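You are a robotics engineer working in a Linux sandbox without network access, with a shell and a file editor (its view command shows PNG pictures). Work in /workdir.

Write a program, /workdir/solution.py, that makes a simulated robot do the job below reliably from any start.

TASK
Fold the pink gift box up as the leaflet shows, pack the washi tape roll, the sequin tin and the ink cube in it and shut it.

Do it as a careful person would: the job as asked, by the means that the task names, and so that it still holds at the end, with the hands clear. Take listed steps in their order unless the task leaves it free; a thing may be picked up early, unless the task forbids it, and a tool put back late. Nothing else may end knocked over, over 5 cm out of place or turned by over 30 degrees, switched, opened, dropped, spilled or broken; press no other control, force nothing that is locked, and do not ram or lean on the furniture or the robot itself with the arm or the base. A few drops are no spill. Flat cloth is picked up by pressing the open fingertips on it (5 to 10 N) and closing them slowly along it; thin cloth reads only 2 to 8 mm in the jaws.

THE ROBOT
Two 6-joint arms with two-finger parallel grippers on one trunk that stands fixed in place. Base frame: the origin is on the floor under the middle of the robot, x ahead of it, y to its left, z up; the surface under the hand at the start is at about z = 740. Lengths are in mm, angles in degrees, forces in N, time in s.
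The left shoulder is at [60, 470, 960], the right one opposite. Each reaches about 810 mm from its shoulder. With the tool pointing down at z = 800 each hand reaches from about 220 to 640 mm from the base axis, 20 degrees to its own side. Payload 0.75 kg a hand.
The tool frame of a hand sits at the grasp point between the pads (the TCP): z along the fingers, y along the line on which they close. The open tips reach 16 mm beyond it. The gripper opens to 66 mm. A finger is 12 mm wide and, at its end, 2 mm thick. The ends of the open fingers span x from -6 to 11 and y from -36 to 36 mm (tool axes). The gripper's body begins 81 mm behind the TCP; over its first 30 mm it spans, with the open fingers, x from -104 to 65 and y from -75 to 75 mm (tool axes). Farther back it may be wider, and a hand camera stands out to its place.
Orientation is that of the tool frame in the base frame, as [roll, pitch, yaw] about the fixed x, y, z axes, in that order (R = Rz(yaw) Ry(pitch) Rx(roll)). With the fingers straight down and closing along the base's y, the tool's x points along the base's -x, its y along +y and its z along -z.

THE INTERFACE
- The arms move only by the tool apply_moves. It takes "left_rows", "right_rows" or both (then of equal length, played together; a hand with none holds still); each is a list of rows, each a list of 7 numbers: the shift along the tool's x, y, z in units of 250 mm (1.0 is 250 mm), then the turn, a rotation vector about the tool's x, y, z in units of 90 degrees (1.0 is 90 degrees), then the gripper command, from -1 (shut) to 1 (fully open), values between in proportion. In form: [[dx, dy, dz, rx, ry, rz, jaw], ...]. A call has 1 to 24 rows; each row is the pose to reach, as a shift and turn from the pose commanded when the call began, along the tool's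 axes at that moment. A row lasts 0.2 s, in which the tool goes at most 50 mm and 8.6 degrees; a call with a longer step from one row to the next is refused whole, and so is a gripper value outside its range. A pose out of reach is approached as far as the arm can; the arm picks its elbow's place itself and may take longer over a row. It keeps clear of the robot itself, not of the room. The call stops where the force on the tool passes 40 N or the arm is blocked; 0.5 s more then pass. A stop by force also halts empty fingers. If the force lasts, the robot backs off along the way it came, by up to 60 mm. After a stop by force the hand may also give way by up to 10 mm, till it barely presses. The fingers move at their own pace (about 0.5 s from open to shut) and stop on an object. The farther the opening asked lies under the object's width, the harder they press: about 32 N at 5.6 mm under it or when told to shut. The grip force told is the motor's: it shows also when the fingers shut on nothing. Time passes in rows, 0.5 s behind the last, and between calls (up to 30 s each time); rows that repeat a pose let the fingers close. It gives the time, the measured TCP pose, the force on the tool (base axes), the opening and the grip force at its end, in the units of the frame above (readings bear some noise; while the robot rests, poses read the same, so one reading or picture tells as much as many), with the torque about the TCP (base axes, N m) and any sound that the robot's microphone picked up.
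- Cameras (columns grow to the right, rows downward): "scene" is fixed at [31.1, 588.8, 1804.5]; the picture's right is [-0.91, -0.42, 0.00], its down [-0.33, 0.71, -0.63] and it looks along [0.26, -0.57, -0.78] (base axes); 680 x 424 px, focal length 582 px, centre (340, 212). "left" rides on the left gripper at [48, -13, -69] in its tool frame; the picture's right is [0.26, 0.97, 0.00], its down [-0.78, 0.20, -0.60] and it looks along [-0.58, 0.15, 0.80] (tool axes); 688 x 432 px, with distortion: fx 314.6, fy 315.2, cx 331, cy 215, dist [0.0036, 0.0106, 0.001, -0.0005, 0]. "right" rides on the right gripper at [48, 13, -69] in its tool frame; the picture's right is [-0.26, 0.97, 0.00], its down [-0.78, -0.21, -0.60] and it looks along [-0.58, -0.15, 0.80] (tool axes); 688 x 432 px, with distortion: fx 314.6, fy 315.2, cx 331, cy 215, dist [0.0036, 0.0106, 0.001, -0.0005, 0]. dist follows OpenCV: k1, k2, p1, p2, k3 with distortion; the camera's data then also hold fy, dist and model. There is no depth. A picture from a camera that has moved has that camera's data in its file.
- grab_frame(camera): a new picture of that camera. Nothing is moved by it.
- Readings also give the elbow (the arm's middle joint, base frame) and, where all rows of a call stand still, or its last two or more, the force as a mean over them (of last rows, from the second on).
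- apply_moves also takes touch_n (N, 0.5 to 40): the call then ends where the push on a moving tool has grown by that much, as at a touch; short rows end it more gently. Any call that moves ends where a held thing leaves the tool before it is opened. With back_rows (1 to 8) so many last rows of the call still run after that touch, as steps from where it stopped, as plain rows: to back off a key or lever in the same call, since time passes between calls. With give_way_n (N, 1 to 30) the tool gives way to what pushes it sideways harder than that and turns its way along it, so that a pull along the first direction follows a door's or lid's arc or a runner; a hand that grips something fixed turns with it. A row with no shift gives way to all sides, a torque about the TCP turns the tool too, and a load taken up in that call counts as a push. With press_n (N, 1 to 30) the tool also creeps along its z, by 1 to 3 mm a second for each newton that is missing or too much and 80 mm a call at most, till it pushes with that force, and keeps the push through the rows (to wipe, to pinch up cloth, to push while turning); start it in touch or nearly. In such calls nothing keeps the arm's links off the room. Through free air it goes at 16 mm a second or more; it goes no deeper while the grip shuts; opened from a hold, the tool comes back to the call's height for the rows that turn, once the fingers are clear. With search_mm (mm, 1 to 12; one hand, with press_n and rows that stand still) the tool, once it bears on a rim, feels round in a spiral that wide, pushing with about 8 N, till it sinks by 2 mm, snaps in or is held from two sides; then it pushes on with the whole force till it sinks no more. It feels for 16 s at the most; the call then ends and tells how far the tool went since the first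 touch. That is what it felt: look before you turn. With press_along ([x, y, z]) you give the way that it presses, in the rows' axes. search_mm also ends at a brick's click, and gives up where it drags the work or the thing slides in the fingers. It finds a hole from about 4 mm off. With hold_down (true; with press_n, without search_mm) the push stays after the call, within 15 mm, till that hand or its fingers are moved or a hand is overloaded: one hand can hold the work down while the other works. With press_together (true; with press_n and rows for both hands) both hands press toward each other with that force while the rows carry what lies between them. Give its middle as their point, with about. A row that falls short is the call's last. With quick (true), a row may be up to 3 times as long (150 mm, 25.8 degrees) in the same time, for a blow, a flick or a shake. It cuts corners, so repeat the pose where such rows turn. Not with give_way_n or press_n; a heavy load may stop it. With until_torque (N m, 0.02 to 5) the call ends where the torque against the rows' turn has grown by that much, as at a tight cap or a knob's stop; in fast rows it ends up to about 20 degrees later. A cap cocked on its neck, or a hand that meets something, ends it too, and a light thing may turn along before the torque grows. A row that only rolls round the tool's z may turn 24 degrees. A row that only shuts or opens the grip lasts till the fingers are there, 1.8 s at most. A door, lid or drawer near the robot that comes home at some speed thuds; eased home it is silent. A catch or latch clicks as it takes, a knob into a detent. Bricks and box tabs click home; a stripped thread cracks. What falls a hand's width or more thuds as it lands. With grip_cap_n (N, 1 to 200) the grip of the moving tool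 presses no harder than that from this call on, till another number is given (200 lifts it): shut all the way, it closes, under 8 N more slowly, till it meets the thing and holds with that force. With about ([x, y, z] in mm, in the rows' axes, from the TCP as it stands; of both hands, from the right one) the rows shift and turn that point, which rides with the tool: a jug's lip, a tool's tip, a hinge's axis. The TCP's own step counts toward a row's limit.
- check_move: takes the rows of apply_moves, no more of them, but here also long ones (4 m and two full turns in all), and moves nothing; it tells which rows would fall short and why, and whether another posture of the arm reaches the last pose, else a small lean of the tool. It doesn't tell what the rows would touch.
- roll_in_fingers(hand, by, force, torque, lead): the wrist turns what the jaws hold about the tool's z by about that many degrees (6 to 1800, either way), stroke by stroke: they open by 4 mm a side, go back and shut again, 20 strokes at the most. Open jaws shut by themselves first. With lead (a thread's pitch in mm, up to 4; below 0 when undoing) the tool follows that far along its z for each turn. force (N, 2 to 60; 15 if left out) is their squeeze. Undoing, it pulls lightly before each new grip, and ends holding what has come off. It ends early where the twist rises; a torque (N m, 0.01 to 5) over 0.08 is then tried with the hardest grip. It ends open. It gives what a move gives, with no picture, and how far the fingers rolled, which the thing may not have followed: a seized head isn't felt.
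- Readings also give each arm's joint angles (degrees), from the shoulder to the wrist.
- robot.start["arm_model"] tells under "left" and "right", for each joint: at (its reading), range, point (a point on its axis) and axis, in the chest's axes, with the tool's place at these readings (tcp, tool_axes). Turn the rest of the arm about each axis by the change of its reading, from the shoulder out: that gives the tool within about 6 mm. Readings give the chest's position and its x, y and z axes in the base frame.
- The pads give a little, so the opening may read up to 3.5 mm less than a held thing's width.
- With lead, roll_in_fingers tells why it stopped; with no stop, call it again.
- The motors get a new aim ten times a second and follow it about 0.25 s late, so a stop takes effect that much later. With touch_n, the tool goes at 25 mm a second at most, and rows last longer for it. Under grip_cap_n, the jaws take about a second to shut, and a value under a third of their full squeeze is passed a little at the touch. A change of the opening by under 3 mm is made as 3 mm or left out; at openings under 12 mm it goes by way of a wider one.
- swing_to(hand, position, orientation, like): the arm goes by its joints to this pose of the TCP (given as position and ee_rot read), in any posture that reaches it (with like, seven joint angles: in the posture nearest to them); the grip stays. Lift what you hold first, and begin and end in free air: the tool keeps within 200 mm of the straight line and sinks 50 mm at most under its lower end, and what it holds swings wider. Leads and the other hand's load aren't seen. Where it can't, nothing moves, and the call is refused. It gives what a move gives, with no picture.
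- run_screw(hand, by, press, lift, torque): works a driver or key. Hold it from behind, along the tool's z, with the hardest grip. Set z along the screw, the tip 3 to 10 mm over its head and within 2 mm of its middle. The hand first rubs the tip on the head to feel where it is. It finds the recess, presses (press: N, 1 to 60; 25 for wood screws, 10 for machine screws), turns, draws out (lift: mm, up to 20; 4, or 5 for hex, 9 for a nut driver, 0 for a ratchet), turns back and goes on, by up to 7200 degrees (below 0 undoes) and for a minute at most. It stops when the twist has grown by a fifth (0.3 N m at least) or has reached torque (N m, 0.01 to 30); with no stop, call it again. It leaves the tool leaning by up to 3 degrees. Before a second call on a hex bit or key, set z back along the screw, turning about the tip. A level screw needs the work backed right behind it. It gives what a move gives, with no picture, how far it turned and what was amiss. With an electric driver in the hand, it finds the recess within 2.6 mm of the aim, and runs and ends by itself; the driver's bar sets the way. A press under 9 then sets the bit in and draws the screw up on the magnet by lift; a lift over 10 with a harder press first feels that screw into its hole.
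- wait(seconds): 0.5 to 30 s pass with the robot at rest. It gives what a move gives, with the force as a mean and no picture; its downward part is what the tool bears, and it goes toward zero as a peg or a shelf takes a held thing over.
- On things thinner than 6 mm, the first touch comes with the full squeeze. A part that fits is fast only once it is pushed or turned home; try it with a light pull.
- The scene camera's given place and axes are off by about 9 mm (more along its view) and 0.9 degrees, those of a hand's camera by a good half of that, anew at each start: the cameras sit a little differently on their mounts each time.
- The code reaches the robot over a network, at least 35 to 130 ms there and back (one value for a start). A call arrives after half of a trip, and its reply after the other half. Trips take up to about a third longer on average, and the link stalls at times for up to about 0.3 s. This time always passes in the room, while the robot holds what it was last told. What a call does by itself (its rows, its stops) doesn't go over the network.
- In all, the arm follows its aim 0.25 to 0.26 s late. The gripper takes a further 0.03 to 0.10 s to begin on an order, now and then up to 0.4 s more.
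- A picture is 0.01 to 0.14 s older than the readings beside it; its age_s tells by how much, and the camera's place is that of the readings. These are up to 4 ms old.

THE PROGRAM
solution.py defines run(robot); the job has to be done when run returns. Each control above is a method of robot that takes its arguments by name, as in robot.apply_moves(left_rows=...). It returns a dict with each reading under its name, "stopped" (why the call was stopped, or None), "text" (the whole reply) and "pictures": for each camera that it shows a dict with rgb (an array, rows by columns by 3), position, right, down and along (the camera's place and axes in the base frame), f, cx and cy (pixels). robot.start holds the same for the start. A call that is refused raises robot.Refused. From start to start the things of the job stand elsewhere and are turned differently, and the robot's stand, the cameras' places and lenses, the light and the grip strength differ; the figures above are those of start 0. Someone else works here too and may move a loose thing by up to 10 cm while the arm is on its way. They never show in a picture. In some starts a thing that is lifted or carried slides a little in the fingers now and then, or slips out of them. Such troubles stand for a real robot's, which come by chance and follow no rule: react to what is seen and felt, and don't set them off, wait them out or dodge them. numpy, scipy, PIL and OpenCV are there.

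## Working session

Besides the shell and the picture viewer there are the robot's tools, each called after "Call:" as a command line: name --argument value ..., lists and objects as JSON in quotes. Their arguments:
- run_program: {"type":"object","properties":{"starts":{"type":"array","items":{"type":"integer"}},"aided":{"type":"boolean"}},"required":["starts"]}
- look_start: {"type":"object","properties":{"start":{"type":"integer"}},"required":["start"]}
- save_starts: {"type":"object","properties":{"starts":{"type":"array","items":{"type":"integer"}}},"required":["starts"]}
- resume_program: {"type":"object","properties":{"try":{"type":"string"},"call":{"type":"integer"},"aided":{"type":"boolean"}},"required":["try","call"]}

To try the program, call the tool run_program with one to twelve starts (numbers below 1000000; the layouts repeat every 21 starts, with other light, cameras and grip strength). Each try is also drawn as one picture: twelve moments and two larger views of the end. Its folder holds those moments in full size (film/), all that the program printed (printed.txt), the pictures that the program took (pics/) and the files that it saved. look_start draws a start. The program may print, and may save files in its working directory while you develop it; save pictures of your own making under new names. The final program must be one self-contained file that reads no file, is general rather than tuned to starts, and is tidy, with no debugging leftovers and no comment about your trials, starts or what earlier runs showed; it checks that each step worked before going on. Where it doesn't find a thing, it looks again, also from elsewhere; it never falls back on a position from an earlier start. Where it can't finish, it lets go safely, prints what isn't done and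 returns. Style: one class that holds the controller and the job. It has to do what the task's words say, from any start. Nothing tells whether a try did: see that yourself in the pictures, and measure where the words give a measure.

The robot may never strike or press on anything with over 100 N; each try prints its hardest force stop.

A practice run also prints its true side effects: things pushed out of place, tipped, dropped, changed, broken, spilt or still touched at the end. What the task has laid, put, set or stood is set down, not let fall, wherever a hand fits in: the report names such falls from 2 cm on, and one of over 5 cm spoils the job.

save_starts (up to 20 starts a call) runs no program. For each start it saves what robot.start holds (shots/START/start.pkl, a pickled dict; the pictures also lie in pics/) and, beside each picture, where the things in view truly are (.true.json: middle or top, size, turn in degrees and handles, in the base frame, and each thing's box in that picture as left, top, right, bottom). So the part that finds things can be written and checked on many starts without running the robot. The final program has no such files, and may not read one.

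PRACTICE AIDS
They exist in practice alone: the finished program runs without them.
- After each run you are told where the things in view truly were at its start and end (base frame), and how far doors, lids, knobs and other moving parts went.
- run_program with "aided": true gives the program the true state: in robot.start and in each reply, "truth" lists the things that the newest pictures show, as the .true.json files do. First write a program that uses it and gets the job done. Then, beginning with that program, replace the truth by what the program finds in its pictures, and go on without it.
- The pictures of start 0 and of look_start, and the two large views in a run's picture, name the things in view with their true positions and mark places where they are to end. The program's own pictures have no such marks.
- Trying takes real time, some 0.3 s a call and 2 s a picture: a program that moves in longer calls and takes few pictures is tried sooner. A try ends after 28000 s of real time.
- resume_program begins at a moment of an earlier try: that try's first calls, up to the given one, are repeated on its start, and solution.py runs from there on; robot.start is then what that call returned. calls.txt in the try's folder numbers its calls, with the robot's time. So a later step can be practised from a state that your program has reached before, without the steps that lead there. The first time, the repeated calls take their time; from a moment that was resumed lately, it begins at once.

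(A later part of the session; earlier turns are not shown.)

```bash
cd /workdir && cat core.py
```

```text
import re
from collections import namedtuple
from geo import *

STICTION = np.array([0.13, 0.8, 0.45, 0.2, 0.2, 0.2])
STIFFNESS = np.array([90, 265, 227, 25, 37, 20.0])
SIGN = {"left": 1, "right": -1}


Stop = namedtuple("Stop", "pose load jaw firm", defaults=((), None, None))


class Failed(Exception):
    """A step of the job that could not be done."""


class Job:
    carrying = False

    def __init__(self, robot):
        self.robot = robot
        self.chain = {h: arm_chain(robot.start, h) for h in HANDS}
        self.offset = {h: np.zeros(6) for h in HANDS}
        self.mount = dict(MOUNT)
        self.jaw = {h: robot.start[h + "_opening"] for h in HANDS}
        self.lead = {h: np.zeros(6) for h in HANDS}
        self.stiction = {h: STICTION.copy() for h in HANDS}
        self.load = {h: np.zeros(6) for h in HANDS}
        self.q, self.aimed, self.order = {}, {}, {}
        self.read(robot.start)
        for hand in HANDS:
            self.anchor(hand)
        self.box, self.angles = None, dict(FLAT)

    # ------------------------------------------------------------ moving

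    def read(self, reply):
        self.reply = reply
        for hand in HANDS:
            R = Rotation.from_euler("xyz", reply[hand + "_ee_rot"], degrees=True).as_matrix()
            told = np.array(reply[hand + "_joint angles"])[JOINTS]
            q, miss = inverse(self.chain[hand], pose(reply[hand + "_position"], R), told)
            self.q[hand] = q if miss < 1 and np.abs(q - told).max() < 1 else told

    def anchor(self, hand):
        """Take the arm to be resting, with the load that is planned for it, where it is read."""
        self.aimed[hand] = self.q[hand].copy()
        self.order[hand] = self.q[hand] + self.lead[hand] + self.strain(hand, self.q[hand], self.load[hand])

    def strain(self, hand, q, load):
        """How far the soft joints give under a force (N) and torque (N mm) at the tool."""
        return np.degrees(load @ forward(self.chain[hand], q)[1] / 1000 / STIFFNESS)

    def exerted(self, hand, q, strain):
        """The force at the tool for which the motors work when the joints give so far."""
        J = forward(self.chain[hand], q)[1] * [[1], [1], [1], [100], [100], [100]]
        return np.linalg.solve(J @ J.T + 100 * np.eye(6), J @ (np.radians(strain) * STIFFNESS * 1000))[:3]

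    def tool(self, hand, q=None):
        q = self.q[hand] if q is None else q
        return forward(self.chain[hand], q + self.offset[hand])[0]

    def joints_for(self, hand, goal, near=None):
        near = self.aimed[hand] if near is None else near
        q, miss = inverse(self.chain[hand], goal, near + self.offset[hand])
        return q - self.offset[hand], miss

    def effort(self, hand, path):
        """How hard a path is to follow from the best posture for its start, and that posture."""
        best = (np.inf, None)
        q, _ = self.joints_for(hand, path[0], np.array([55, 30, 70, 0, 40, 0.0]))
        poses = [blend(a, b, u) for a, b in zip(path, path[1:])
                 for u in np.linspace(0, 1, int(gap(a, b)[1] / 12) + 2)[1:]]
        body = hand_spheres(hand, 0)[12:]
        room = min((room_distance(apply(T, body[:, :3])) - body[:, 3]).min() for T in path)
        for flip in (0, 180, -180):
            for turn in (0, 360, -360):
                start = q * [1, 1, 1, 1, -1 if flip else 1, 1] + [0, 0, 0, flip, 0, turn - flip]
                if np.abs(start).max() > 200 or start[4] < 0:
                    continue
                start, miss = self.joints_for(hand, path[0], start)
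                cost, last = 0.3 * np.abs(start - self.aimed[hand]).sum() + abs(start[3]), start
                stretch, straight = 50 - start[2], start[4]
                for goal in poses:
                    if miss > 3:
                        break
                    following, miss = self.joints_for(hand, goal, last)
                    cost, last = cost + np.abs(following - last).sum(), following
                    stretch, straight = max(stretch, 50 - last[2]), min(straight, last[4])
                cost += 8 * max(stretch, 0) + 15 * max(15 - straight, 0) + 60 * max(8 - room, 0)
                if miss <= 3 and cost < best[0]:
                    best = (cost, start)
        return best

    def choose(self, hand, choices, path_for, penalty=lambda choice: 0):
        """The choice whose path the arm follows most easily, and the posture to start in."""
        rated = [self.effort(hand, path_for(choice)) for choice in choices]
        best = np.argmin([cost + penalty(choice) for (cost, _), choice in zip(rated, choices)])
        if rated[best][1] is None:
            raise Failed(f"the {hand} hand cannot reach {path_for(choices[0])[0][:3, 3].round()}")
        return choices[best], rated[best][1]

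    def posture(self, hand, *path):
        return self.choose(hand, [path], list)[1]

    def plan(self, hand, path, speed):
        """Joint angles a row apart along a path, with the leads for friction and push.

        A path holds tool poses, pairs of a pose and the force to exert there, or
        joint angles to swing to.
        """
        q, lead, load, jaw = self.aimed[hand], self.lead[hand], self.load[hand], self.jaw[hand]
        steps = []
        for goal, force, opening, firm in (p if isinstance(p, Stop) else Stop(p) for p in path):
            force, opening = np.r_[force, np.zeros(6)][:6], jaw if opening is None else opening
            first, here, swing = q, self.tool(hand, q), goal.ndim == 1
            u, stride = 0.0, 1.0
            while u < 1:
                v = min(1.0, u + stride)
                following, miss = ((first + (goal - first) * v, 0) if swing else
                                   self.joints_for(hand, blend(here, goal, v), q))
                distance, angle = gap(self.tool(hand, q), self.tool(hand, following))
                excess = max(distance / (0.2 * speed), angle / min(6.0, 0.08 * speed),
                             np.abs(following - q).max() / 10, abs(opening - jaw) * (v - u) / 16,
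                             np.linalg.norm((force - load)[:3]) * (v - u) / 4)
                if excess > 1 and v - u > 0.004:
                    stride = (v - u) / min(excess * 1.05, 4)
                    continue
                if miss > 8 or max(distance / 40, angle / 7.5) > 1:
                    raise Failed(f"the {hand} hand cannot reach {goal[:3, 3].round()}")
                lead = np.clip(lead + 12 * (following - q), -self.stiction[hand], self.stiction[hand])
                q, u, now = following, v, load + (force - load) * v
                if firm:
                    push = -self.exerted(hand, q, lead + self.strain(hand, q, now))[2]
                    now[2] += push - np.clip(push, *firm)
                last = steps[-1][2] if steps else self.load[hand]
                for share in np.linspace(0, 1, int(abs(now[2] - last[2]) / 6) + 2)[1:]:
                    steps.append((q, lead, last + (now - last) * share, jaw + (opening - jaw) * v))
                stride *= min(2, 0.95 / max(excess, 0.1))
            load, jaw = force, opening
        for i in range(len(steps) - 2, -1, -1):
            if abs(steps[i][3] - steps[i + 1][3]) < 3.2:
                steps[i] = (*steps[i][:3], steps[i + 1][3])
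        return steps

    def move(self, speed=140, jaw=None, free=True, rest=1, options=None, **paths):
        """Take one or both hands along their paths; true unless something stopped them."""
        self.jaw.update(jaw or {})
        plans = {hand: self.plan(hand, path, speed) for hand, path in paths.items()}
        count, first, slips = max(map(len, plans.values())) + rest, 0, 0
        while first < count:
            rows = {}
            for hand, plan in plans.items():
                base = inv(forward(self.chain[hand], self.order[hand])[0])
                rows[hand + "_rows"] = []
                for i in range(first, min(count, first + 24)):
                    q, lead, self.load[hand], self.jaw[hand] = plan[min(i, len(plan) - 1)]
                    strain = self.strain(hand, q, self.load[hand])
                    step = base @ forward(self.chain[hand], q + lead + strain)[0]
                    rows[hand + "_rows"].append(
                        [*step[:3, 3] / 250, *rotvec(step[:3, :3]) / 90,
                         min(self.jaw[hand] / 33 - 1, 1.0) if self.jaw[hand] >= 6 else -1.0])
                self.aimed[hand], self.lead[hand], self.order[hand] = q, lead, q + lead + strain
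            self.read(self.robot.apply_moves(**rows, **(options or {})))
            stopped = self.reply["stopped"] or "out of reach" in self.reply["text"]
            slipped = re.search(r"row (\d+).*left the tool", self.reply["stopped"] or "")
            if slipped and not self.carrying and slips < 4:
                first, slips = first + max(int(slipped[1]) - 2, 0), slips + 1
                self.order.update({hand: self.q[hand].copy() for hand in plans})
            elif stopped:
                break
            else:
                first += 24
        for hand in plans:
            if stopped:
                self.lead[hand], self.load[hand] = np.zeros(6), np.zeros(6)
            if stopped or (free and not self.load[hand].any()):
                self.anchor(hand)
        if stopped:
            raise Failed(self.reply["stopped"] or "a pose was out of reach")

    def spheres(self, hand, q, opening):
        """Spheres that fill out a hand and its forearm, as their middles and radii."""
        model, T = hand_spheres(hand, opening), self.tool(hand, q)
        wrist, chain = apply(T, (0, 0, -200)), self.chain[hand]
        elbow = chain["points"][2]
        for i in (1, 0):
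            elbow = apply(turn_about(chain["points"][i], chain["axes"][i], q[i] - chain["at"][i]), elbow)
        if self.carrying and hand == "right":
            model = np.vstack([model, (3, 0, 12, 27)])
        forearm = np.linspace(wrist, elbow, 6)[1:]
        return np.vstack([apply(T, model[:, :3]), forearm]), np.r_[model[:, 3], np.full(5, 38)]

    def clearances(self, hand, postures, opening):
        """At each posture, a hand's distances from the card, the room and the other hand."""
        other, poses = HANDS[hand == "left"], panel_poses(self.angles)
        theirs, sizes = self.spheres(other, self.aimed[other], self.jaw[other])
        for q in postures:
            points, radii = self.spheres(hand, q, opening)
            card = np.inf if self.box is None else card_distance(poses, apply(inv(self.box), points))
            apart = (np.linalg.norm(points[:, None] - theirs, axis=2) - sizes).min(1)
            yield [(d - radii).min() for d in (card, np.minimum(room_distance(points), points[:, 2] - TABLE_Z), apart)]

    def route(self, hand, goal, opening):
        """Postures that lead to one, clear of everything: directly, or raised at either end."""
        def raised(q, lift):
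            T = self.tool(hand, q)
            inward = unit((self.chain[hand]["points"][1] - T[:3, 3]) * (1, 1, 0))
            return self.joints_for(hand, shifted(T, lift * Z + inward * max(lift - 60, 0)), q)[0]

        start, best = self.aimed[hand], (-np.inf, None)
        needed = np.minimum(np.min(list(self.clearances(hand, [start, goal], opening)), 0) - 3, (22, 15, 25))
        for lifts in ((0, 0), (50, 0), (0, 50), (50, 50), (110, 50), (50, 110), (110, 110), (170, 110), (170, 170)):
            way = [start, raised(start, lifts[0]), raised(goal, lifts[1]), goal]
            postures = [q for a, b in zip(way, way[1:]) for q in np.linspace(a, b, int(np.abs(b - a).max() / 5) + 2)]
            spare = (np.min(list(self.clearances(hand, postures, opening)), 0) - needed).min()
            best = max(best, (spare, [q for q, lift in zip(way[1:3], lifts) if lift] + [goal]), key=lambda b: b[0])
            if spare >= 0:
                break
        if best[0] < 0: print("! route", hand, round(best[0]), needed)
        return best[1]

    def swing(self, hand, posture, opening, *then):
        """Take a hand through free air to a posture, and on along a path."""
        way = self.route(hand, posture, max(opening, self.jaw[hand]))
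        self.move(speed=175, **{hand: [Stop(q, jaw=opening) for q in way]})
        if then:
            self.move(**{hand: list(then)})

    def settling(self, *a):
        pass

    def park(self, hand):
        s = SIGN[hand]
        self.swing(hand, self.posture(hand, pose((330, s * 290, 980), aim(-s * 40, 15))), 66)

    def settle(self, hand, goal, within=0.8):
        """Bring a hand accurately to a pose, aiming beyond it where the joints stick."""
        beyond, last = np.zeros(3), None
        for _ in range(5):
            distance, angle = gap(self.tool(hand), goal)
            if distance < within and angle < 1:
                break
            error = (goal - self.tool(hand))[:3, 3]
            if last is not None:
                stuck = (error * last > 0) & (np.abs(error) > 0.6 * np.abs(last))
                beyond = np.where(stuck, np.clip(beyond + error, -5, 5), 0)
            last = error
            self.settling(hand, error, angle)
            self.anchor(hand)
            before = self.lead[hand]
            self.move(speed=60, free=False, **{hand: [Stop(shifted(goal, beyond), self.load[hand])]})
            if not self.load[hand].any():
                turned = np.abs(self.lead[hand] - before) > 1.4 * self.stiction[hand]
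                overshoot = (self.q[hand] - self.aimed[hand]) * np.sign(self.lead[hand]) * turned
                self.stiction[hand] = np.clip(self.stiction[hand] - 0.35 * overshoot, 0.3 * STICTION, 1.5 * STICTION)
                self.lead[hand] = np.clip(self.lead[hand], -self.stiction[hand], self.stiction[hand])
                self.anchor(hand)

    # ------------------------------------------------------------ seeing

    def look(self, hand):
        view = analyse(self.robot.grab_frame(camera=hand)["pictures"][hand])
        view.update(hand=hand, q=self.q.get(hand), opening=self.reply.get(hand + "_opening"))
        return view

    def camera(self, view):
        hand = view.get("hand")
        if hand in HANDS:
            return self.tool(hand, view["q"]) @ self.mount[hand]
        return pose(view["position"], np.transpose([view["right"], view["down"], view["along"]]))

    def viewpoint(self, hand, target, R, distance):
        """The tool pose that shows a target in the clear part of the picture."""
        sight = unit([-0.36, 0.1 * SIGN[hand], 0.93])
        return pose(target - R @ (MOUNT[hand][:3, 3] + distance * sight), R)

    def fit_mount(self, hand, views):
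        """Place the camera on the hand from the outline of the open fingers."""
        grey = np.max([v["light"] for v in views], 0)
        points, along, outward = finger_outline(np.median([v["opening"] for v in views]))
        shift = np.zeros(3)
        for reach in (40, 25, 12, 6, 3):
            T = inv(shifted(MOUNT[hand], shift))
            pixels, normals = image_normals(views[0], apply(T, points), along @ T[:3, :3].T,
                                            outward @ T[:3, :3].T)
            found, rise = step_edges(-np.minimum(grey, 0.7), pixels, normals, reach)
            good = rise > 0.12

            def errors(mount):
                offsets = project(views[0], apply(inv(mount), points)) - found
                return (offsets * normals).sum(1)[good]

            shift = least_squares(lambda s: np.r_[softened(
                errors(shifted(MOUNT[hand], s)), reach / 4), s / 10], shift).x
        return shift, errors

    def calibrate(self, views, place):
        """Fit joint offsets, camera mounts and the blank's place to pictures of it."""
        fingers, x = {}, np.r_[np.zeros(24), place]
        for k, hand in enumerate(HANDS):
            x[12 * k + 6:12 * k + 9], fingers[hand] = self.fit_mount(
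                hand, [v for v in views if v["hand"] == hand])
        spread = np.tile([0.7, 0.7, 0.7, 2.5, 2.5, 2.5, 5, 5, 5, 0.5, 0.5, 0.5], 2)
        poses = panel_poses(FLAT)

        def adopt(x):
            for k, hand in enumerate(HANDS):
                self.offset[hand] = x[12 * k:12 * k + 6]
                self.mount[hand] = nudged(MOUNT[hand], x[12 * k + 6:12 * k + 12])
            self.box = on_table(*x[24:])

        def errors(x):
            adopt(x)
            seen = [softened(edge_errors(v, inv(self.box) @ self.camera(v), poses, m), scale) / 2
                    for v, m in zip(views, matches)]
            return np.concatenate(seen + [softened(fingers[h](self.mount[h]), 0.5) for h in HANDS]
                                  + [x[:24] / spread])

        adopt(x)
        matches = [self.lock_on(view)[1] for view in views]
        for scale in (8, 2, 0.7, 0.7):
            x = least_squares(errors, x, max_nfev=8).x
            adopt(x)
            if scale < 1:
                matches = [card_edges(v, inv(self.box) @ self.camera(v), FLAT, 4) for v in views]
        return [edge_errors(v, inv(self.box) @ self.camera(v), poses, m) for v, m in zip(views, matches)]

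    def lock_on(self, view):
        """Match the flat blank in one picture whose camera is known only roughly."""
        camera = self.camera(view)
        place, score = find_blank([(view, camera)])
        start = inv(on_table(*place)) @ camera
        poses, change = panel_poses(FLAT), np.zeros(6)
        for reach in (20, 12, 8, 4):
            matches = card_edges(view, nudged(start, change), FLAT, reach)
            change = least_squares(lambda c: np.r_[
                softened(edge_errors(view, nudged(start, c), poses, matches), reach / 5),
                c / [5, 5, 5, 1.5, 1.5, 1.5]], change, max_nfev=10).x
        return nudged(start, change), matches

    def survey(self):
        first = [dict(analyse(p), hand=h, q=self.q.get(h)) for h, p in self.robot.start["pictures"].items()]
        place, score = find_blank([(v, self.camera(v)) for v in first])
        box, views = on_table(*place), []
        for hand in HANDS:
            s, other = SIGN[hand], HANDS[SIGN[hand] > 0]
            self.move(**{other: [pose((330, -s * 290, 980), aim(s * 40, 15))]}, jaw={other: 66})
            for heading, lean, roll, distance, y in ((50, 12, 0, 290, -30), (55, 25, 70, 270, -20),
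                                                     (55, 25, -70, 270, -20), (80, 35, 0, 220, -20),
                                                     (25, 20, 20, 200, 0)):
                target = apply(box, (0, y - 45 * (s < 0), 0))
                goal = self.viewpoint(hand, target, aim(-s * heading, lean, s * roll), distance)
                while self.joints_for(hand, goal)[1] > 0.5:
                    goal = shifted(goal, 10 * unit(self.chain[hand]["points"][1] - goal[:3, 3]))
                self.move(**{hand: [goal]}, jaw={hand: 66})
                views.append(self.look(hand))
        return views, place

    def locate(self, views, free=(), reaches=(28, 16, 8, 4, 4)):
        """Fit the box's place, and the angles of the named creases, to pictures."""
        cameras, before = [self.camera(v) for v in views], dict(self.angles)
        first = np.r_[self.box[:2, 3], rotvec(self.box[:3, :3])[2], [before[n] for n in free]]
        spread = np.r_[30, 30, 10, np.full(len(free), 15)]

        def adopt(x):
            self.box, self.angles = on_table(*x[:3]), {**before, **dict(zip(free, x[3:]))}

        def errors(x):
            adopt(x)
            poses = panel_poses(self.angles)
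            return np.concatenate([edge_errors(v, inv(self.box) @ c, poses, m)
                                   for v, c, m in zip(views, cameras, matches)])

        x = first
        for reach in reaches:
            matches = [card_edges(v, inv(self.box) @ c, self.angles, reach) for v, c in zip(views, cameras)]
            x = least_squares(lambda x: np.r_[softened(errors(x), reach / 4), (x - first) / spread],
                              x, max_nfev=8).x
            adopt(x)
        return errors(x), matches

    focus = {"left": 25, "right": -25}

    def lookout(self, hand):
        s = SIGN[hand]
        heading = rotvec(self.box[:3, :3])[2] - s * 62
        return self.viewpoint(hand, apply(self.box, (0, self.focus[hand], 10)), aim(heading, 22), 290)

    def inspect(self, free=()):
        self.move(**{h: [Stop(self.posture(h, self.lookout(h)), jaw=66)] for h in HANDS})
        return self.locate([self.look(h) for h in HANDS], free)
```

```bash
cd /workdir && cat job.py
```

```text
from core import *



def sin(degrees):
    return np.sin(np.radians(degrees))


def cos(degrees):
    return np.cos(np.radians(degrees))


def tool_axes(fingers, closing, back):
    """The tool's axes from where the fingers point and close; the camera is on the side of back."""
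    z = unit(fingers)
    x = unit(np.cross(closing, z))
    x = x if x @ back > 0 else -x
    return np.transpose([x, np.cross(z, x), z])


def placed(R, on_tool, point):
    """The tool pose that brings a point of the tool to a point."""
    return pose(np.asarray(point, float) - R @ on_tool, R)


def finger_points(sides=(-1, 1)):
    """Points on the shut fingers, or on one, in the tool frame; the first is the middle of the tips."""
    return np.array([(3, 0, TIP)] + [(x, side * y, TIP - u) for u in range(0, 40, 2) for side in sides
                                     for x in (-2 - 0.19 * u, 8.1 + 0.21 * u) for y in (0.3, 1.6 + 0.43 * u)])


class Fold(Job):
    def bring(self, goal):
        """Drag the box to a place, with one hand on its floor and one on its lid."""
        holds = {"left": finger_at(aim(-82, 20, 90), (0, 0, 3.5)),
                 "right": finger_at(aim(82, 20, -90), (0, -190, 3.5))}
        start = self.box
        above = {h: [start @ T @ pose((0, 0, -d)) for d in (80, 8)] for h, T in holds.items()}
        self.move(**{h: [Stop(self.posture(h, *way, goal @ holds[h]), jaw=0), way[1]] for h, way in above.items()})
        self.move(speed=40, rest=2, **{h: [Stop(start @ T, -9 * Z)] for h, T in holds.items()})
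        holds = {h: pose(apply(inv(start), self.tool(h)[:3, 3]), T[:3, :3]) for h, T in holds.items()}
        for _ in range(4):
            ways = {h: (goal @ T - self.tool(h))[:3, 3] * (1, 1, 0) for h, T in holds.items()}
            self.trace("bring", *HANDS)
            if max(map(np.linalg.norm, ways.values())) < 2.5:
                break
            self.move(speed=40, rest=2, **{h: [Stop(blend(start, goal, u) @ T, 5 * unit(ways[h]) - 9 * Z)
                                               for u in np.linspace(0, 1, 5)] for h, T in holds.items()})
            start = goal
        ends = {h: self.tool(h) for h in HANDS}
        self.move(speed=80, **{h: [Stop(T, -9 * Z), T, T @ pose((0, 0, -80))] for h, T in ends.items()})
        self.box = goal

    def trace(self, tag, *hands):
        pass

    def crease(self, name, along=0.0, angles={}):
        """A frame on a crease: x along it, y to the panel as it lay flat, z the way it folds."""
        parent, point, axis, _ = PANELS[name]
        return self.panel(parent, angles) @ pose(
            np.r_[point, CARD / 2] + along * np.abs(axis), np.transpose([axis, np.cross(Z, axis), Z]))

    def pinch_up(self, hand, name, along, width, behind, lean, back, tilt, squeeze):
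        """Raise a panel off the table between a fingertip behind its crease and one on its edge."""
        C, start = self.crease(name, along), self.angles[name]
        back = C[:3, :3].T @ back
        heel, wide = np.array([0, -behind, CARD / 2]), width + behind
        corner = 8 if lean else 3

        def at(angle, out=0.0, height=0.0):
            span = rot(X, angle) @ (0, width, -CARD / 2) - heel
            slant = np.interp(angle, (30, 56), (lean, min(lean, 6)))
            R = tool_axes(np.cross(unit(span), X) * cos(slant) - np.sign(back[0]) * X * sin(slant), span, back)
            finger = (corner, -np.sign(R[:, 1] @ span) * np.linalg.norm(span) / 2, TIP)
            return C @ placed(R, finger, heel + (0, out, height + width * max(-sin(angle), 0)))

        def pressed(angle, push, inward, out=0.0):
            T, force = at(angle, out), C[:3, :3] @ (0, -inward, -push)
            bearing = heel + np.interp(angle, (-3, 0, 3), (wide, 0.35 * wide, 0)) * Y
            twist = np.cross(apply(C, bearing) - T[:3, 3], force) + np.clip(angle, 0, 20) * 6 * C[:3, 0]
            return Stop(T, np.r_[force, twist], firm=(push + 6, push + 12) if push > 10 else None)

        self.move(**{hand: [Stop(self.posture(hand, at(-1, 2, 60), at(0), at(tilt)), jaw=wide + 4), at(-1, 2, 7)]})
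        self.settle(hand, at(-1, 2, 4))
        self.move(speed=25, **{hand: [pressed(-1, 3, 0, 2), pressed(0, 15, 0, 2)]})
        self.trace("down", hand)
        self.move(jaw={hand: 0}, rest=2, options=dict(grip_cap_n=squeeze), **{hand: [pressed(0, 15, 0, 0.5)]})
        self.trace("shut", hand)
        C = shifted(C, (self.tool(hand) - at(0))[:3, 3] * (1, 1, 0))
        for angles in np.array_split(np.linspace(1.5, tilt, int(tilt / 1.8)), int(tilt / 16)):
            self.move(speed=80, **{hand: [pressed(a, 15, 0, np.interp(a, (0, 30, 55), (0, 1, -2))) for a in angles]})
            self.trace("up", hand)
            if self.reply[hand + "_opening"] < width - 10:
                self.move(**{hand: [self.tool(hand), shifted(self.tool(hand), 70 * Z)]})
                return False
            self.angles[name] = max(start, 0.45 * (start + angles[-1] - 11))
        self.read(self.robot.wait(seconds=4))
        self.angles[name] = 0.62 * (start + tilt - 11)
        rest = self.angles[name] - start
        self.move(speed=90, **{hand: [pressed(a, 10, 0) for a in np.linspace(tilt, rest + 4, 4)]})
        self.move(speed=90, **{hand: [Stop(at(rest, 0, 2), jaw=wide + 12), at(max(rest - 8, 0), 0, 65)]})
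        return True

    def holding(self, C, angle, reach, slant, back, off=0.0):
        """The tool pose that holds a panel from its edge, the tips so far from the crease."""
        P = C @ pose(R=rot(X, angle))
        along = np.sign(C[:3, 0] @ back) * X
        R = tool_axes(-Y * cos(slant) - along * sin(slant), Z, along)
        return P @ finger_at(R, (0, reach + 5 * abs(sin(slant)), off))

    def grip_and_turn(self, hand, name, along, width, back, top):
        """Take a half-raised panel between the fingers and turn it to an angle, from which it springs back."""
        C, start = self.crease(name, along), self.angles[name]
        steep, rest = np.clip(start + 25, 68, 90), max(0.6 * (top - 11), start)
        depth = min((width * sin(start) - 3) / sin(steep), width - 21)

        def around(slant, angle, opening, out=0.0, clear=0.0):
            turn = steep - angle
            return Stop(self.holding(C, steep, width * cos(turn) - depth + out, slant, back,
                                     opening / 2 - width * sin(turn) - CARD / 2 - clear), jaw=opening)

        def held(slant, angle, out=0.0):
            return self.holding(C, angle, width - depth + out, slant, back)

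        wide = min(depth * np.tan(np.radians(steep - start)) + 22, 60)
        slant, posture = self.choose(
            hand, range(-16, 41, 8), penalty=lambda slant: 3 * abs(slant - 8),
            path_for=lambda slant: [around(slant, start, wide, depth + 12, 9).pose, held(slant, steep), held(slant, top)])
        print("!", name, "slant", slant, posture)
        self.move(**{hand: [Stop(posture, jaw=wide), around(slant, start, wide, 0, 9)]})
        way = [around(slant, a, depth * np.tan(np.radians(steep - a)) + CARD) for a in np.linspace(start, steep, 4)]
        self.move(speed=50, rest=3, options=dict(grip_cap_n=200), **{hand: way[:-1] + [way[-1]._replace(jaw=0)]})
        self.trace("closed", hand)
        self.move(speed=110, rest=8, **{hand: [Stop(held(slant, a), -2 * Z) for a in np.linspace(steep, top, 6)]})
        self.trace("turned", hand)
        last = max(rest, 76)
        self.move(speed=110, **{hand: [held(slant, a) for a in np.linspace(top, last, 5)]
                                + [Stop(held(slant, last), jaw=30), held(slant, last, depth + 30)]})
        self.angles[name] = rest

    def press_over(self, hand, name, spot, R, top, force):
        """Push a standing panel over with the shut fingers, to an angle from which it springs back."""
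        start = self.angles[name]

        def at(angle, clear=0.0):
            push = force * np.clip((angle - start) / (top - start), 0, 1)
            return Stop(self.touching(name, {name: angle}, R, spot, clear), push * self.panel(name, {name: angle})[:3, 2])

        first = at(start, 9).pose
        self.move(**{hand: [Stop(self.posture(hand, shifted(first, 45 * Z), first, at(top).pose), jaw=0), first]})
        self.settle(hand, first, 2)
        for part in np.array_split(np.linspace(start, top, 12), 3):
            self.move(speed=60, **{hand: [at(a) for a in part]})
            self.trace("part", hand)
        self.settle(hand, at(top).pose, 1)
        self.trace("top", hand)
        self.read(self.robot.wait(seconds=6))
        self.angles[name] = rest = 0.655 * (top - 11)
        self.move(speed=80, **{hand: [at(a) for a in np.linspace(top, rest, 6)]
                               + [at(rest, 10).pose, shifted(at(rest, 10).pose, 45 * Z)]})

    def hold_floor(self, hand, y, push, x=0.0, lean=30):
        """Pin the floor, or the lid while it lies flat, to the table with the shut fingers."""
        s = SIGN[hand]
        T = self.box @ finger_at(aim(-s * 82, lean, s * 90), (x, y, 3.5))
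        above = [T @ pose((0, 0, -d)) for d in (75, 8)]
        self.move(**{hand: [Stop(self.posture(hand, *above), jaw=0), above[1]]})
        self.settle(hand, above[1], 2)
        self.move(speed=50, **{hand: [T, Stop(T, -push * Z)]})

    def withdraw(self, hand, distance=75):
        T = self.tool(hand)
        self.move(**{hand: [T, T @ pose((0, 0, -distance))]})

    def panel(self, name, angles):
        return self.box @ panel_poses({**self.angles, **angles})[name]

    def touching(self, name, angles, R, spot, clear=0.0, sides=(-1, 1)):
        """The tool pose at which the shut fingers, their tips over a spot of a panel, touch its outside."""
        P = self.panel(name, angles)
        finger = finger_points(sides) @ (P[:3, :3].T @ R).T
        finger += np.r_[spot, 0] - finger[0]
        depth = finger[within(HULLS[name], finger[:, :2]), 2].max()
        return finger_at(R, apply(P, np.r_[spot, -depth - clear]))

    def fold_ear(self, hand, name, top):
        """Sweep an ear in with one finger and squeeze it towards its wall with the other."""
        sx, sy = np.sign(PANELS[name][3][0])
        spot, start, wall = (sx * 92, sy * 107), self.angles[name], PANELS[name][0]

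        def at(bearing, angle, force=0.0, clear=0.0):
            R = self.box[:3, :3] @ aim(np.degrees(np.arctan2(-sy * sin(bearing), -sx * cos(bearing))), 52)
            side = np.sign(R[:, 1] @ self.box[:3, 0]) * sx
            outward = side * R[:, 1]
            finger = apply(self.touching(name, {name: max(angle, 90)}, R, spot, 0, [-side]), finger_points([0]))
            for opening in np.arange(12, 60, 0.25):
                other = apply(inv(self.panel(wall, {})), finger + opening * outward)
                if not (within(HULLS[wall], other[:, :2], 1.5) & (other[:, 2] > 0)).any():
                    break
            opening += np.interp(angle, (90, 115, 157), (5, 1, -1.5)) if angle > 100 else 0
            opening = opening if angle > 100 else np.interp(angle, (0, 50), (14, 48))
            push = force * self.panel(name, {name: angle})[:3, 2]
            push -= np.interp(angle, (105, 125), (0, 1)) * (push @ outward) * outward
            T = self.touching(name, {name: angle}, R, spot, clear, [-side])
            return Stop(shifted(T, outward * opening / 2), push, opening)

        def approach(bearing):
            return shifted(at(bearing, start, 0, 8).pose, 65 * Z)

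        bearing, posture = self.choose(
            hand, (90, 80, 100, 110), penalty=lambda bearing: 4 * abs(bearing - 90),
            path_for=lambda b: [approach(b), at(b, start, 0, 8).pose] + [at(b, a).pose for a in (20, 65, top)])
        print("!", name, bearing, posture, [round(at(bearing, a).jaw) for a in (90, 101, 115, 130, 145, top)])
        first = at(bearing, start, 0, 8)
        self.move(**{hand: [Stop(posture, jaw=first.jaw), first]})
        self.settle(hand, first.pose, 2)
        for part in (np.linspace(start, 50, 8), np.linspace(60, 110, 6), np.linspace(118, top, 5)):
            self.move(speed=60, options=dict(grip_cap_n=200), **{hand: [at(bearing, a, 1 + a / 50) for a in part]})
            self.trace("part", hand)
        self.settle(hand, at(bearing, top).pose, 1.5)
        self.trace("top", hand)
        self.read(self.robot.wait(seconds=5))
        self.angles[name] = 0.655 * (top - 11)
        way = [at(bearing, a, f) for a, f in zip(np.linspace(top, 75, 6), np.linspace(3.5, 0, 6))]
        self.move(speed=80, **{hand: way + [shifted(way[-1].pose, 60 * Z)]})

    def roll_front(self):
        """Raise the front wall, roll the inner wall over the ears and squeeze its tabs home."""
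        hand, start, B = "left", self.angles["rim"] + self.angles["inner"], self.box[:3, :3]

        def axes(lean):
            return B @ tool_axes(-Z * cos(lean) - Y * sin(lean), Y * cos(lean) - Z * sin(lean), -X)

        def shape(front, roll):
            rim = min(roll - min(10, roll - start), 90)
            return {"front": front, "rim": rim, "inner": roll - rim}

        def pushing(front, roll, reach, lean, opening, force, clear=0.0):
            angles, R = shape(front, roll), axes(lean)
            T = self.touching("inner", angles, R, (0, 123.3 + reach), clear)
            T = shifted(T, Z * max(0, TABLE_Z + 2 - apply(T, finger_points())[:, 2].min()))
            outward = R[:, 1] * np.sign(R[:, 1] @ B[:, 1])
            return Stop(shifted(T, outward * opening / 2), force * self.panel("inner", angles)[:3, 2], opening)

        def astride(roll, reach, force, spare):
            R = axes(0)
            tip = apply(self.panel("inner", shape(90, roll)), (0, 123.3 + reach, 0))
            opening = 73 + spare - apply(inv(self.box), tip)[1]
            return Stop(finger_at(R, tip, -np.sign(R[:, 1] @ B[:, 1]) * opening / 2), B @ (0, spare / 3, -force), opening)

        first = pushing(0, start, 30, 52, 0, 0, 3).pose
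        outside = shifted(first, B @ (0, 25, 4))
        rising = [pushing(*p) for p in (
            (0, start, 28, 52, 0, 0.5), (15, start + 12, 26, 52, 0, 1), (30, start + 18, 26, 52, 0, 1.2),
            (45, start + 22, 27, 48, 14, 1.5), (60, start + 28, 28, 42, 36, 2), (78, 62, 30, 30, 52, 2.5),
            (90, 80, 30, 18, 56, 3), (90, 105, 30, 6, 54, 4))]
        down = [astride(*p) for p in ((122, 30, 4, 6), (138, 29, 4, 2), (152, 28, 3, 0))]
        posture = self.posture(hand, shifted(outside, 50 * Z), first, rising[-1].pose, down[-1].pose)
        self.move(options=dict(grip_cap_n=200), **{hand: [Stop(posture, jaw=0), outside]})
        self.settle(hand, outside, 1.5)
        self.moving = ("front", "rim", "inner")
        self.move(speed=70, **{hand: rising + down})
        self.trace("push", hand)

        def gripping(y, z):
            return self.box @ finger_at(B.T @ axes(0), (0, y, z))

        self.load[hand] = np.zeros(6)
        self.anchor(hand)
        self.move(speed=50, **{hand: [Stop(gripping(60, 20), jaw=31), gripping(60, 14)]})
        self.settle(hand, gripping(60, 12), 1.5)
        pin = self.tool("right")
        self.move(speed=50, rest=6, options=dict(grip_cap_n=25),
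                  **{hand: [Stop(gripping(62, 12), jaw=26), Stop(gripping(66, 12), jaw=0)]})
        for push in (6, 12, 18):
            self.trace("shut", hand)
            if self.reply[hand + "_opening"] < 10.5:
                break
            self.move(speed=50, rest=3, left=[Stop(gripping(67, 12), B @ (0, push, 0))],
                      right=[Stop(pin, B @ (0, -0.7 * push, -22))])
        self.heard = ""
        self.move(speed=50, rest=6, options=dict(grip_cap_n=10), left=[Stop(gripping(68, 11), B @ (0, 4, -22))])
        self.trace("down", hand)
        self.move(speed=50, left=[gripping(68, 8)], right=[Stop(pin, -18 * Z)])
        self.move(speed=80, options=dict(grip_cap_n=200), left=[Stop(gripping(66, 12), jaw=24), gripping(66, 58)])
        self.move(speed=80, left=[Stop(gripping(66, 56), jaw=0)])
        self.settle(hand, gripping(66, 54), 1.5)
        self.move(speed=50, rest=3, left=[gripping(66, 50), Stop(gripping(66, 49), -10 * Z)])
        self.trace("seated", hand)
        self.move(left=[gripping(66, 50), gripping(66, 90)])
        self.angles.update({"front": 90, "rim": 90, "inner": 90})
        self.moving = ()

    def take_front(self):
        """Take the box by its double front wall."""
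        T = self.box @ finger_at(tool_axes(X * sin(40) - Z * cos(40), Y, -X), (0, 68, 20))
        above = shifted(T, 34 * Z)
        self.swing("left", self.posture("left", shifted(T, 80 * Z), T), 32, above)
        self.settle("left", above, 1.5)
        self.move(speed=70, left=[T])
        self.settle("left", T, 1.5)
        self.move(rest=4, options=dict(grip_cap_n=200), left=[Stop(T, jaw=0)])
        self.handle = inv(self.box) @ self.tool("left")
        self.trace("front", "left")

    def slide_to(self, goal):
        """Slide the box by its front wall to a place and hold it down there."""
        self.move(speed=60, left=[blend(self.box, goal, u) @ self.handle for u in np.linspace(0, 1, 5)])
        self.settle("left", goal @ self.handle, 1.5)
        self.move(left=[Stop(goal @ self.handle, -12 * Z)])
        self.box = goal

    def raise_back(self, goal):
        """Tip the box till its lid can be taken, set it down again and lift the back wall upright."""
        def tipped(angle):
            return self.box @ turn_about(np.array([0, 73, 0.0]), X, -angle)

        def held(slant, box, back, lid, flap, out=0.0):
            C = self.crease("flap", -10, {"back": back, "lid": lid})
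            return box @ inv(self.box) @ self.holding(C, flap, 13, slant, -X) @ pose((0, 0, -out))

        slant, posture = self.choose("right", range(0, 41, 10), lambda s: [
            held(s, tipped(15), -3, 0, 17, 60), held(s, tipped(15), -3, 0, 17), held(s, goal, 91, 22, -13)])
        print("! back", slant, posture)
        first, shares = held(slant, tipped(15), -3, 0, 17), np.linspace(0, 1, 16)
        self.move(speed=60, left=[tipped(15 * u) @ self.handle for u in shares[::5]])
        self.trace("tipped", "left")
        self.swing("right", posture, 50, first)
        self.settle("right", first, 2)
        self.move(rest=3, options=dict(grip_cap_n=200), right=[Stop(first, jaw=0)])
        self.trace("gripped", "right")
        self.move(left=[tipped(15 - 15 * u) @ self.handle for u in shares],
                  right=[held(slant, tipped(15 - 15 * u), 28 * u - 3, 10 * u, 17 - 14 * u) for u in shares])
        self.trace("lowered", "right")
        places = [blend(self.box, goal, u) for u in shares]
        self.move(left=[Stop(box @ self.handle, -4 * Z) for box in places],
                  right=[held(slant, box, 25 + 45 * u, 10 + 4 * u, 3 - 8 * u) for box, u in zip(places, shares)])
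        self.slide_to(goal)
        self.move(speed=110, right=[held(slant, goal, 70 + 21 * u, 14 + 8 * u, -5 - 8 * u) for u in shares[::5]])
        self.trace("upright", "right")
        self.read(self.robot.wait(seconds=5))
        self.angles.update(back=48, lid=6)
        self.move(speed=110, right=[held(slant, goal, 91 - 43 * u, 22 - 16 * u, 13 * u - 13) for u in shares[::3]]
                  + [Stop(held(slant, goal, 48, 6, 0), jaw=40), held(slant, goal, 48, 6, 0, 55)])

    def turn_leaf(self, name, along, reach, back, slants, top, give=(0, 0)):
        """Take a wing or the flap of the raised lid and turn it in, while the lid gives way so far."""
        start, lean, bend = self.angles[name], self.angles["back"], self.angles["lid"]
        rest = 0.655 * (top - 11)

        def held(slant, angle, out=0.0):
            share = np.clip((angle - rest) / (top - rest), 0, 1)
            C = self.crease(name, along, {"back": lean - give[0] * share, "lid": bend - give[1] * share})
            return self.holding(C, angle, reach, slant, back) @ pose((0, 0, -out))

        slant, posture = self.choose("right", slants, lambda s: [held(s, start, 55)] + [
            held(s, a) for a in np.linspace(start, top, 6)])
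        print("!", name, slant, posture)
        self.swing("right", posture, 30, held(slant, start))
        self.settle("right", held(slant, start), 1.5)
        self.trace("around", "right")
        self.move(rest=3, options=dict(grip_cap_n=200), right=[Stop(held(slant, start), jaw=0)])
        self.moving = (name,)
        for part in np.array_split(np.linspace(start, top, 16), 2):
            self.move(speed=110, right=[held(slant, a) for a in part])
            self.trace("turned", "right")
        self.read(self.robot.wait(seconds=5))
        self.angles[name] = rest
        self.move(speed=110, right=[held(slant, a) for a in np.linspace(top, rest, 6)]
                  + [Stop(held(slant, rest), jaw=22), held(slant, rest, 60)])
        self.moving = ()

    def overbend(self, name, along, width, back, slants, top):
        """Hold a standing wing or flap between its edge and its crease and turn it well past upright."""
        C, start, rest = self.crease(name, along), self.angles[name], 0.655 * (top - 11)

        def held(slant, angle, out=0.0):
            return self.holding(C, angle - 95, -11, slant, back, width / 2 - 1) @ pose((0, 0, -out))

        slant, posture = self.choose("right", slants, lambda s: [held(s, start, 55), held(s, start), held(s, top)])
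        print("!", name, slant, posture)
        self.swing("right", posture, width + 22, held(slant, start))
        self.settle("right", held(slant, start), 1.5)
        self.trace("around", "right")
        self.move(rest=5, options=dict(grip_cap_n=14), right=[Stop(held(slant, start), jaw=0)])
        self.trace("turned", "right")
        self.moving = (name,)
        for part in np.array_split(np.linspace(start, top, 12), 3):
            self.move(speed=90, right=[held(slant, a) for a in part])
            self.trace("turned", "right")
        self.read(self.robot.wait(seconds=5))
        self.angles[name] = rest
        self.move(speed=90, right=[held(slant, a) for a in np.linspace(top, rest, 5)])
        self.move(right=[Stop(held(slant, rest), jaw=width + 22), held(slant, rest, 55)], jaw={"right": width})
        self.moving = ()

    def peg_flap(self, top):
        """Sweep the flap on with one finger and squeeze it towards the lid with the other."""
        start, lean = self.angles["flap"], self.angles["back"]

        def at(slant, angle, clear=0.0, force=0.0):
            angles = {"flap": angle, "back": lean - np.interp(angle, (start, 110), (0, 5))}
            lid = self.panel("lid", angles)
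            R = lid[:3, :3] @ tool_axes(Y * cos(slant) + X * sin(slant), Z, -X)
            T = self.touching("flap", angles, R, (0, -277.5), clear, [np.sign(R[:, 1] @ lid[:3, 2])])
            opening = apply(inv(lid) @ T, (3, 0, TIP))[2] + np.interp(angle, (105, 135, 160), (20, 2, -1.5))
            return Stop(shifted(T, -lid[:3, 2] * opening / 2), force * lid[:3, 1], opening)

        slant, posture = self.choose("right", (0, 10, 20), lambda s: [
            at(s, start, 8).pose @ pose((0, 0, -45)), at(s, start).pose, at(s, top).pose])
        first = at(slant, start, 8)
        print("! peg", slant, [round(at(slant, a).jaw) for a in (60, 90, 120, 135, 150, top)])
        self.swing("right", posture, first.jaw, first)
        self.settle("right", first.pose, 1.5)
        self.trace("over", "right")
        for part in np.array_split(np.linspace(start, top, 16), 4):
            self.move(speed=50, options=dict(grip_cap_n=200),
                      right=[at(slant, a, 0, np.interp(a, (start, 125, 150), (1, 6, 1))) for a in part])
            self.trace("plunge", "right")
        self.read(self.robot.wait(seconds=5))
        self.trace("squeezed", "right")
        self.angles["flap"] = 0.655 * (top - 11)
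        way = [at(slant, a) for a in np.linspace(top, 85, 6)]
        self.move(speed=80, right=way + [way[-1].pose @ pose((0, 0, -45))])

    def let_go_of_front(self):
        T = self.box @ self.handle
        self.move(speed=90, left=[T, Stop(T, jaw=26), shifted(T, 70 * Z)])

    def pack(self, centre, yaw, width, square, spot):
        """Take a thing from the table and set it down at a spot of the box's floor."""
        def grasp(way):
            return finger_at(aim(*way), np.r_[centre, TABLE_Z + 6] + 2 * rot(Z, way[0])[:, 0])

        def laid(way):
            return self.box @ finger_at(aim(90, way[1]), np.r_[spot, CARD + 6] + 2 * Y)

        natural = np.degrees(np.arctan2(*(centre - self.chain["right"]["points"][1][:2])[::-1]))
        heading = natural + 15 + ((yaw - natural - 15 + 45) % 90 - 45 if square else 0)
        way, posture = self.choose("right", [(heading, lean) for lean in (12, 18, 24, 30)], lambda w: [
            shifted(grasp(w), 70 * Z), grasp(w), shifted(grasp(w), 150 * Z), shifted(laid(w), 120 * Z), laid(w)],
            penalty=lambda w: 12 * w[1])
        print("! pack", way, posture)
        T, L = grasp(way), laid(way)
        self.swing("right", posture, 66)
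        self.trace("above", "right")
        self.picking = True
        self.move(right=[shifted(T, 26 * Z)])
        self.settle("right", shifted(T, 26 * Z), 1.5)
        self.trace("over", "right")
        self.move(speed=60, right=[T])
        self.settle("right", T, 1.5)
        self.move(rest=4, options=dict(grip_cap_n=200), right=[Stop(T, jaw=0)])
        self.trace("gripped", "right")
        self.carrying = True
        self.jaw["right"] = 0
        self.move(right=[shifted(T, 45 * Z)])
        self.swing("right", self.posture("right", shifted(L, 60 * Z), L), 0)
        self.settle("right", shifted(L, 55 * Z), 1.5)
        self.trace("carried", "right")
        self.move(speed=50, right=[shifted(L, 4 * Z), Stop(shifted(L, -Z), -3 * Z)])
        self.trace("down", "right")
        self.carrying = self.picking = False
        self.move(speed=70, right=[Stop(L, jaw=width), Stop(L, jaw=width + 8), L, shifted(L, 70 * Z)])

    def hold_rim(self, push):
        """Pin the box to the table by the top of its front wall."""
        T = self.box @ finger_at(aim(-90, 40, -90), (0, 69, 49))
        above = [shifted(T, d * Z) for d in (60, 6)]
        self.swing("left", self.posture("left", *above), 0, above[1])
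        self.settle("left", above[1], 1)
        self.move(speed=40, left=[T, Stop(T, -push * Z)])

    def pushing_lid(self, back, lid, reach, clear=0.0):
        """The tool pose at which the shut fingers touch the lid's outside, so far from its crease."""
        lean = np.interp(back + lid, (60, 120, 180), (55, 48, 35))
        return self.touching("lid", {"back": back, "lid": lid}, self.box[:3, :3] @ aim(85, lean, 90), (0, -116.6 - reach), clear)

    def shut_lid(self):
        hand, back, lid = "right", self.angles["back"], self.angles["lid"]
        way = [self.pushing_lid(b, a, np.interp(b + a, (50, 140), (120, 105))) for b, a in ((back, lid), (58, 16), (72, 26), (88, 42), (89, 58), (89, 68), (89, 75), (89, 80), (90, 85), (90, 90))]
        first = self.pushing_lid(back, lid, 120, 22)
        self.swing(hand, self.posture(hand, shifted(first, self.box[:3, :3] @ (0, -30, 80)), first, *way), 0,
                   shifted(first, self.box[:3, :3] @ (0, -30, 0)), first)
        for T in way:
            self.move(speed=60, **{hand: [T]})
            self.trace("lid", hand)
        self.move(speed=60, rest=5, **{hand: [Stop(way[-1], -8 * Z)]})
        self.trace("lid", hand)
        self.read(self.robot.wait(seconds=5))
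        self.move(speed=60, **{hand: [way[-1], shifted(way[-1], 50 * Z)]})
        self.trace("lid", hand)
        self.angles.update(back=90, lid=90)
```

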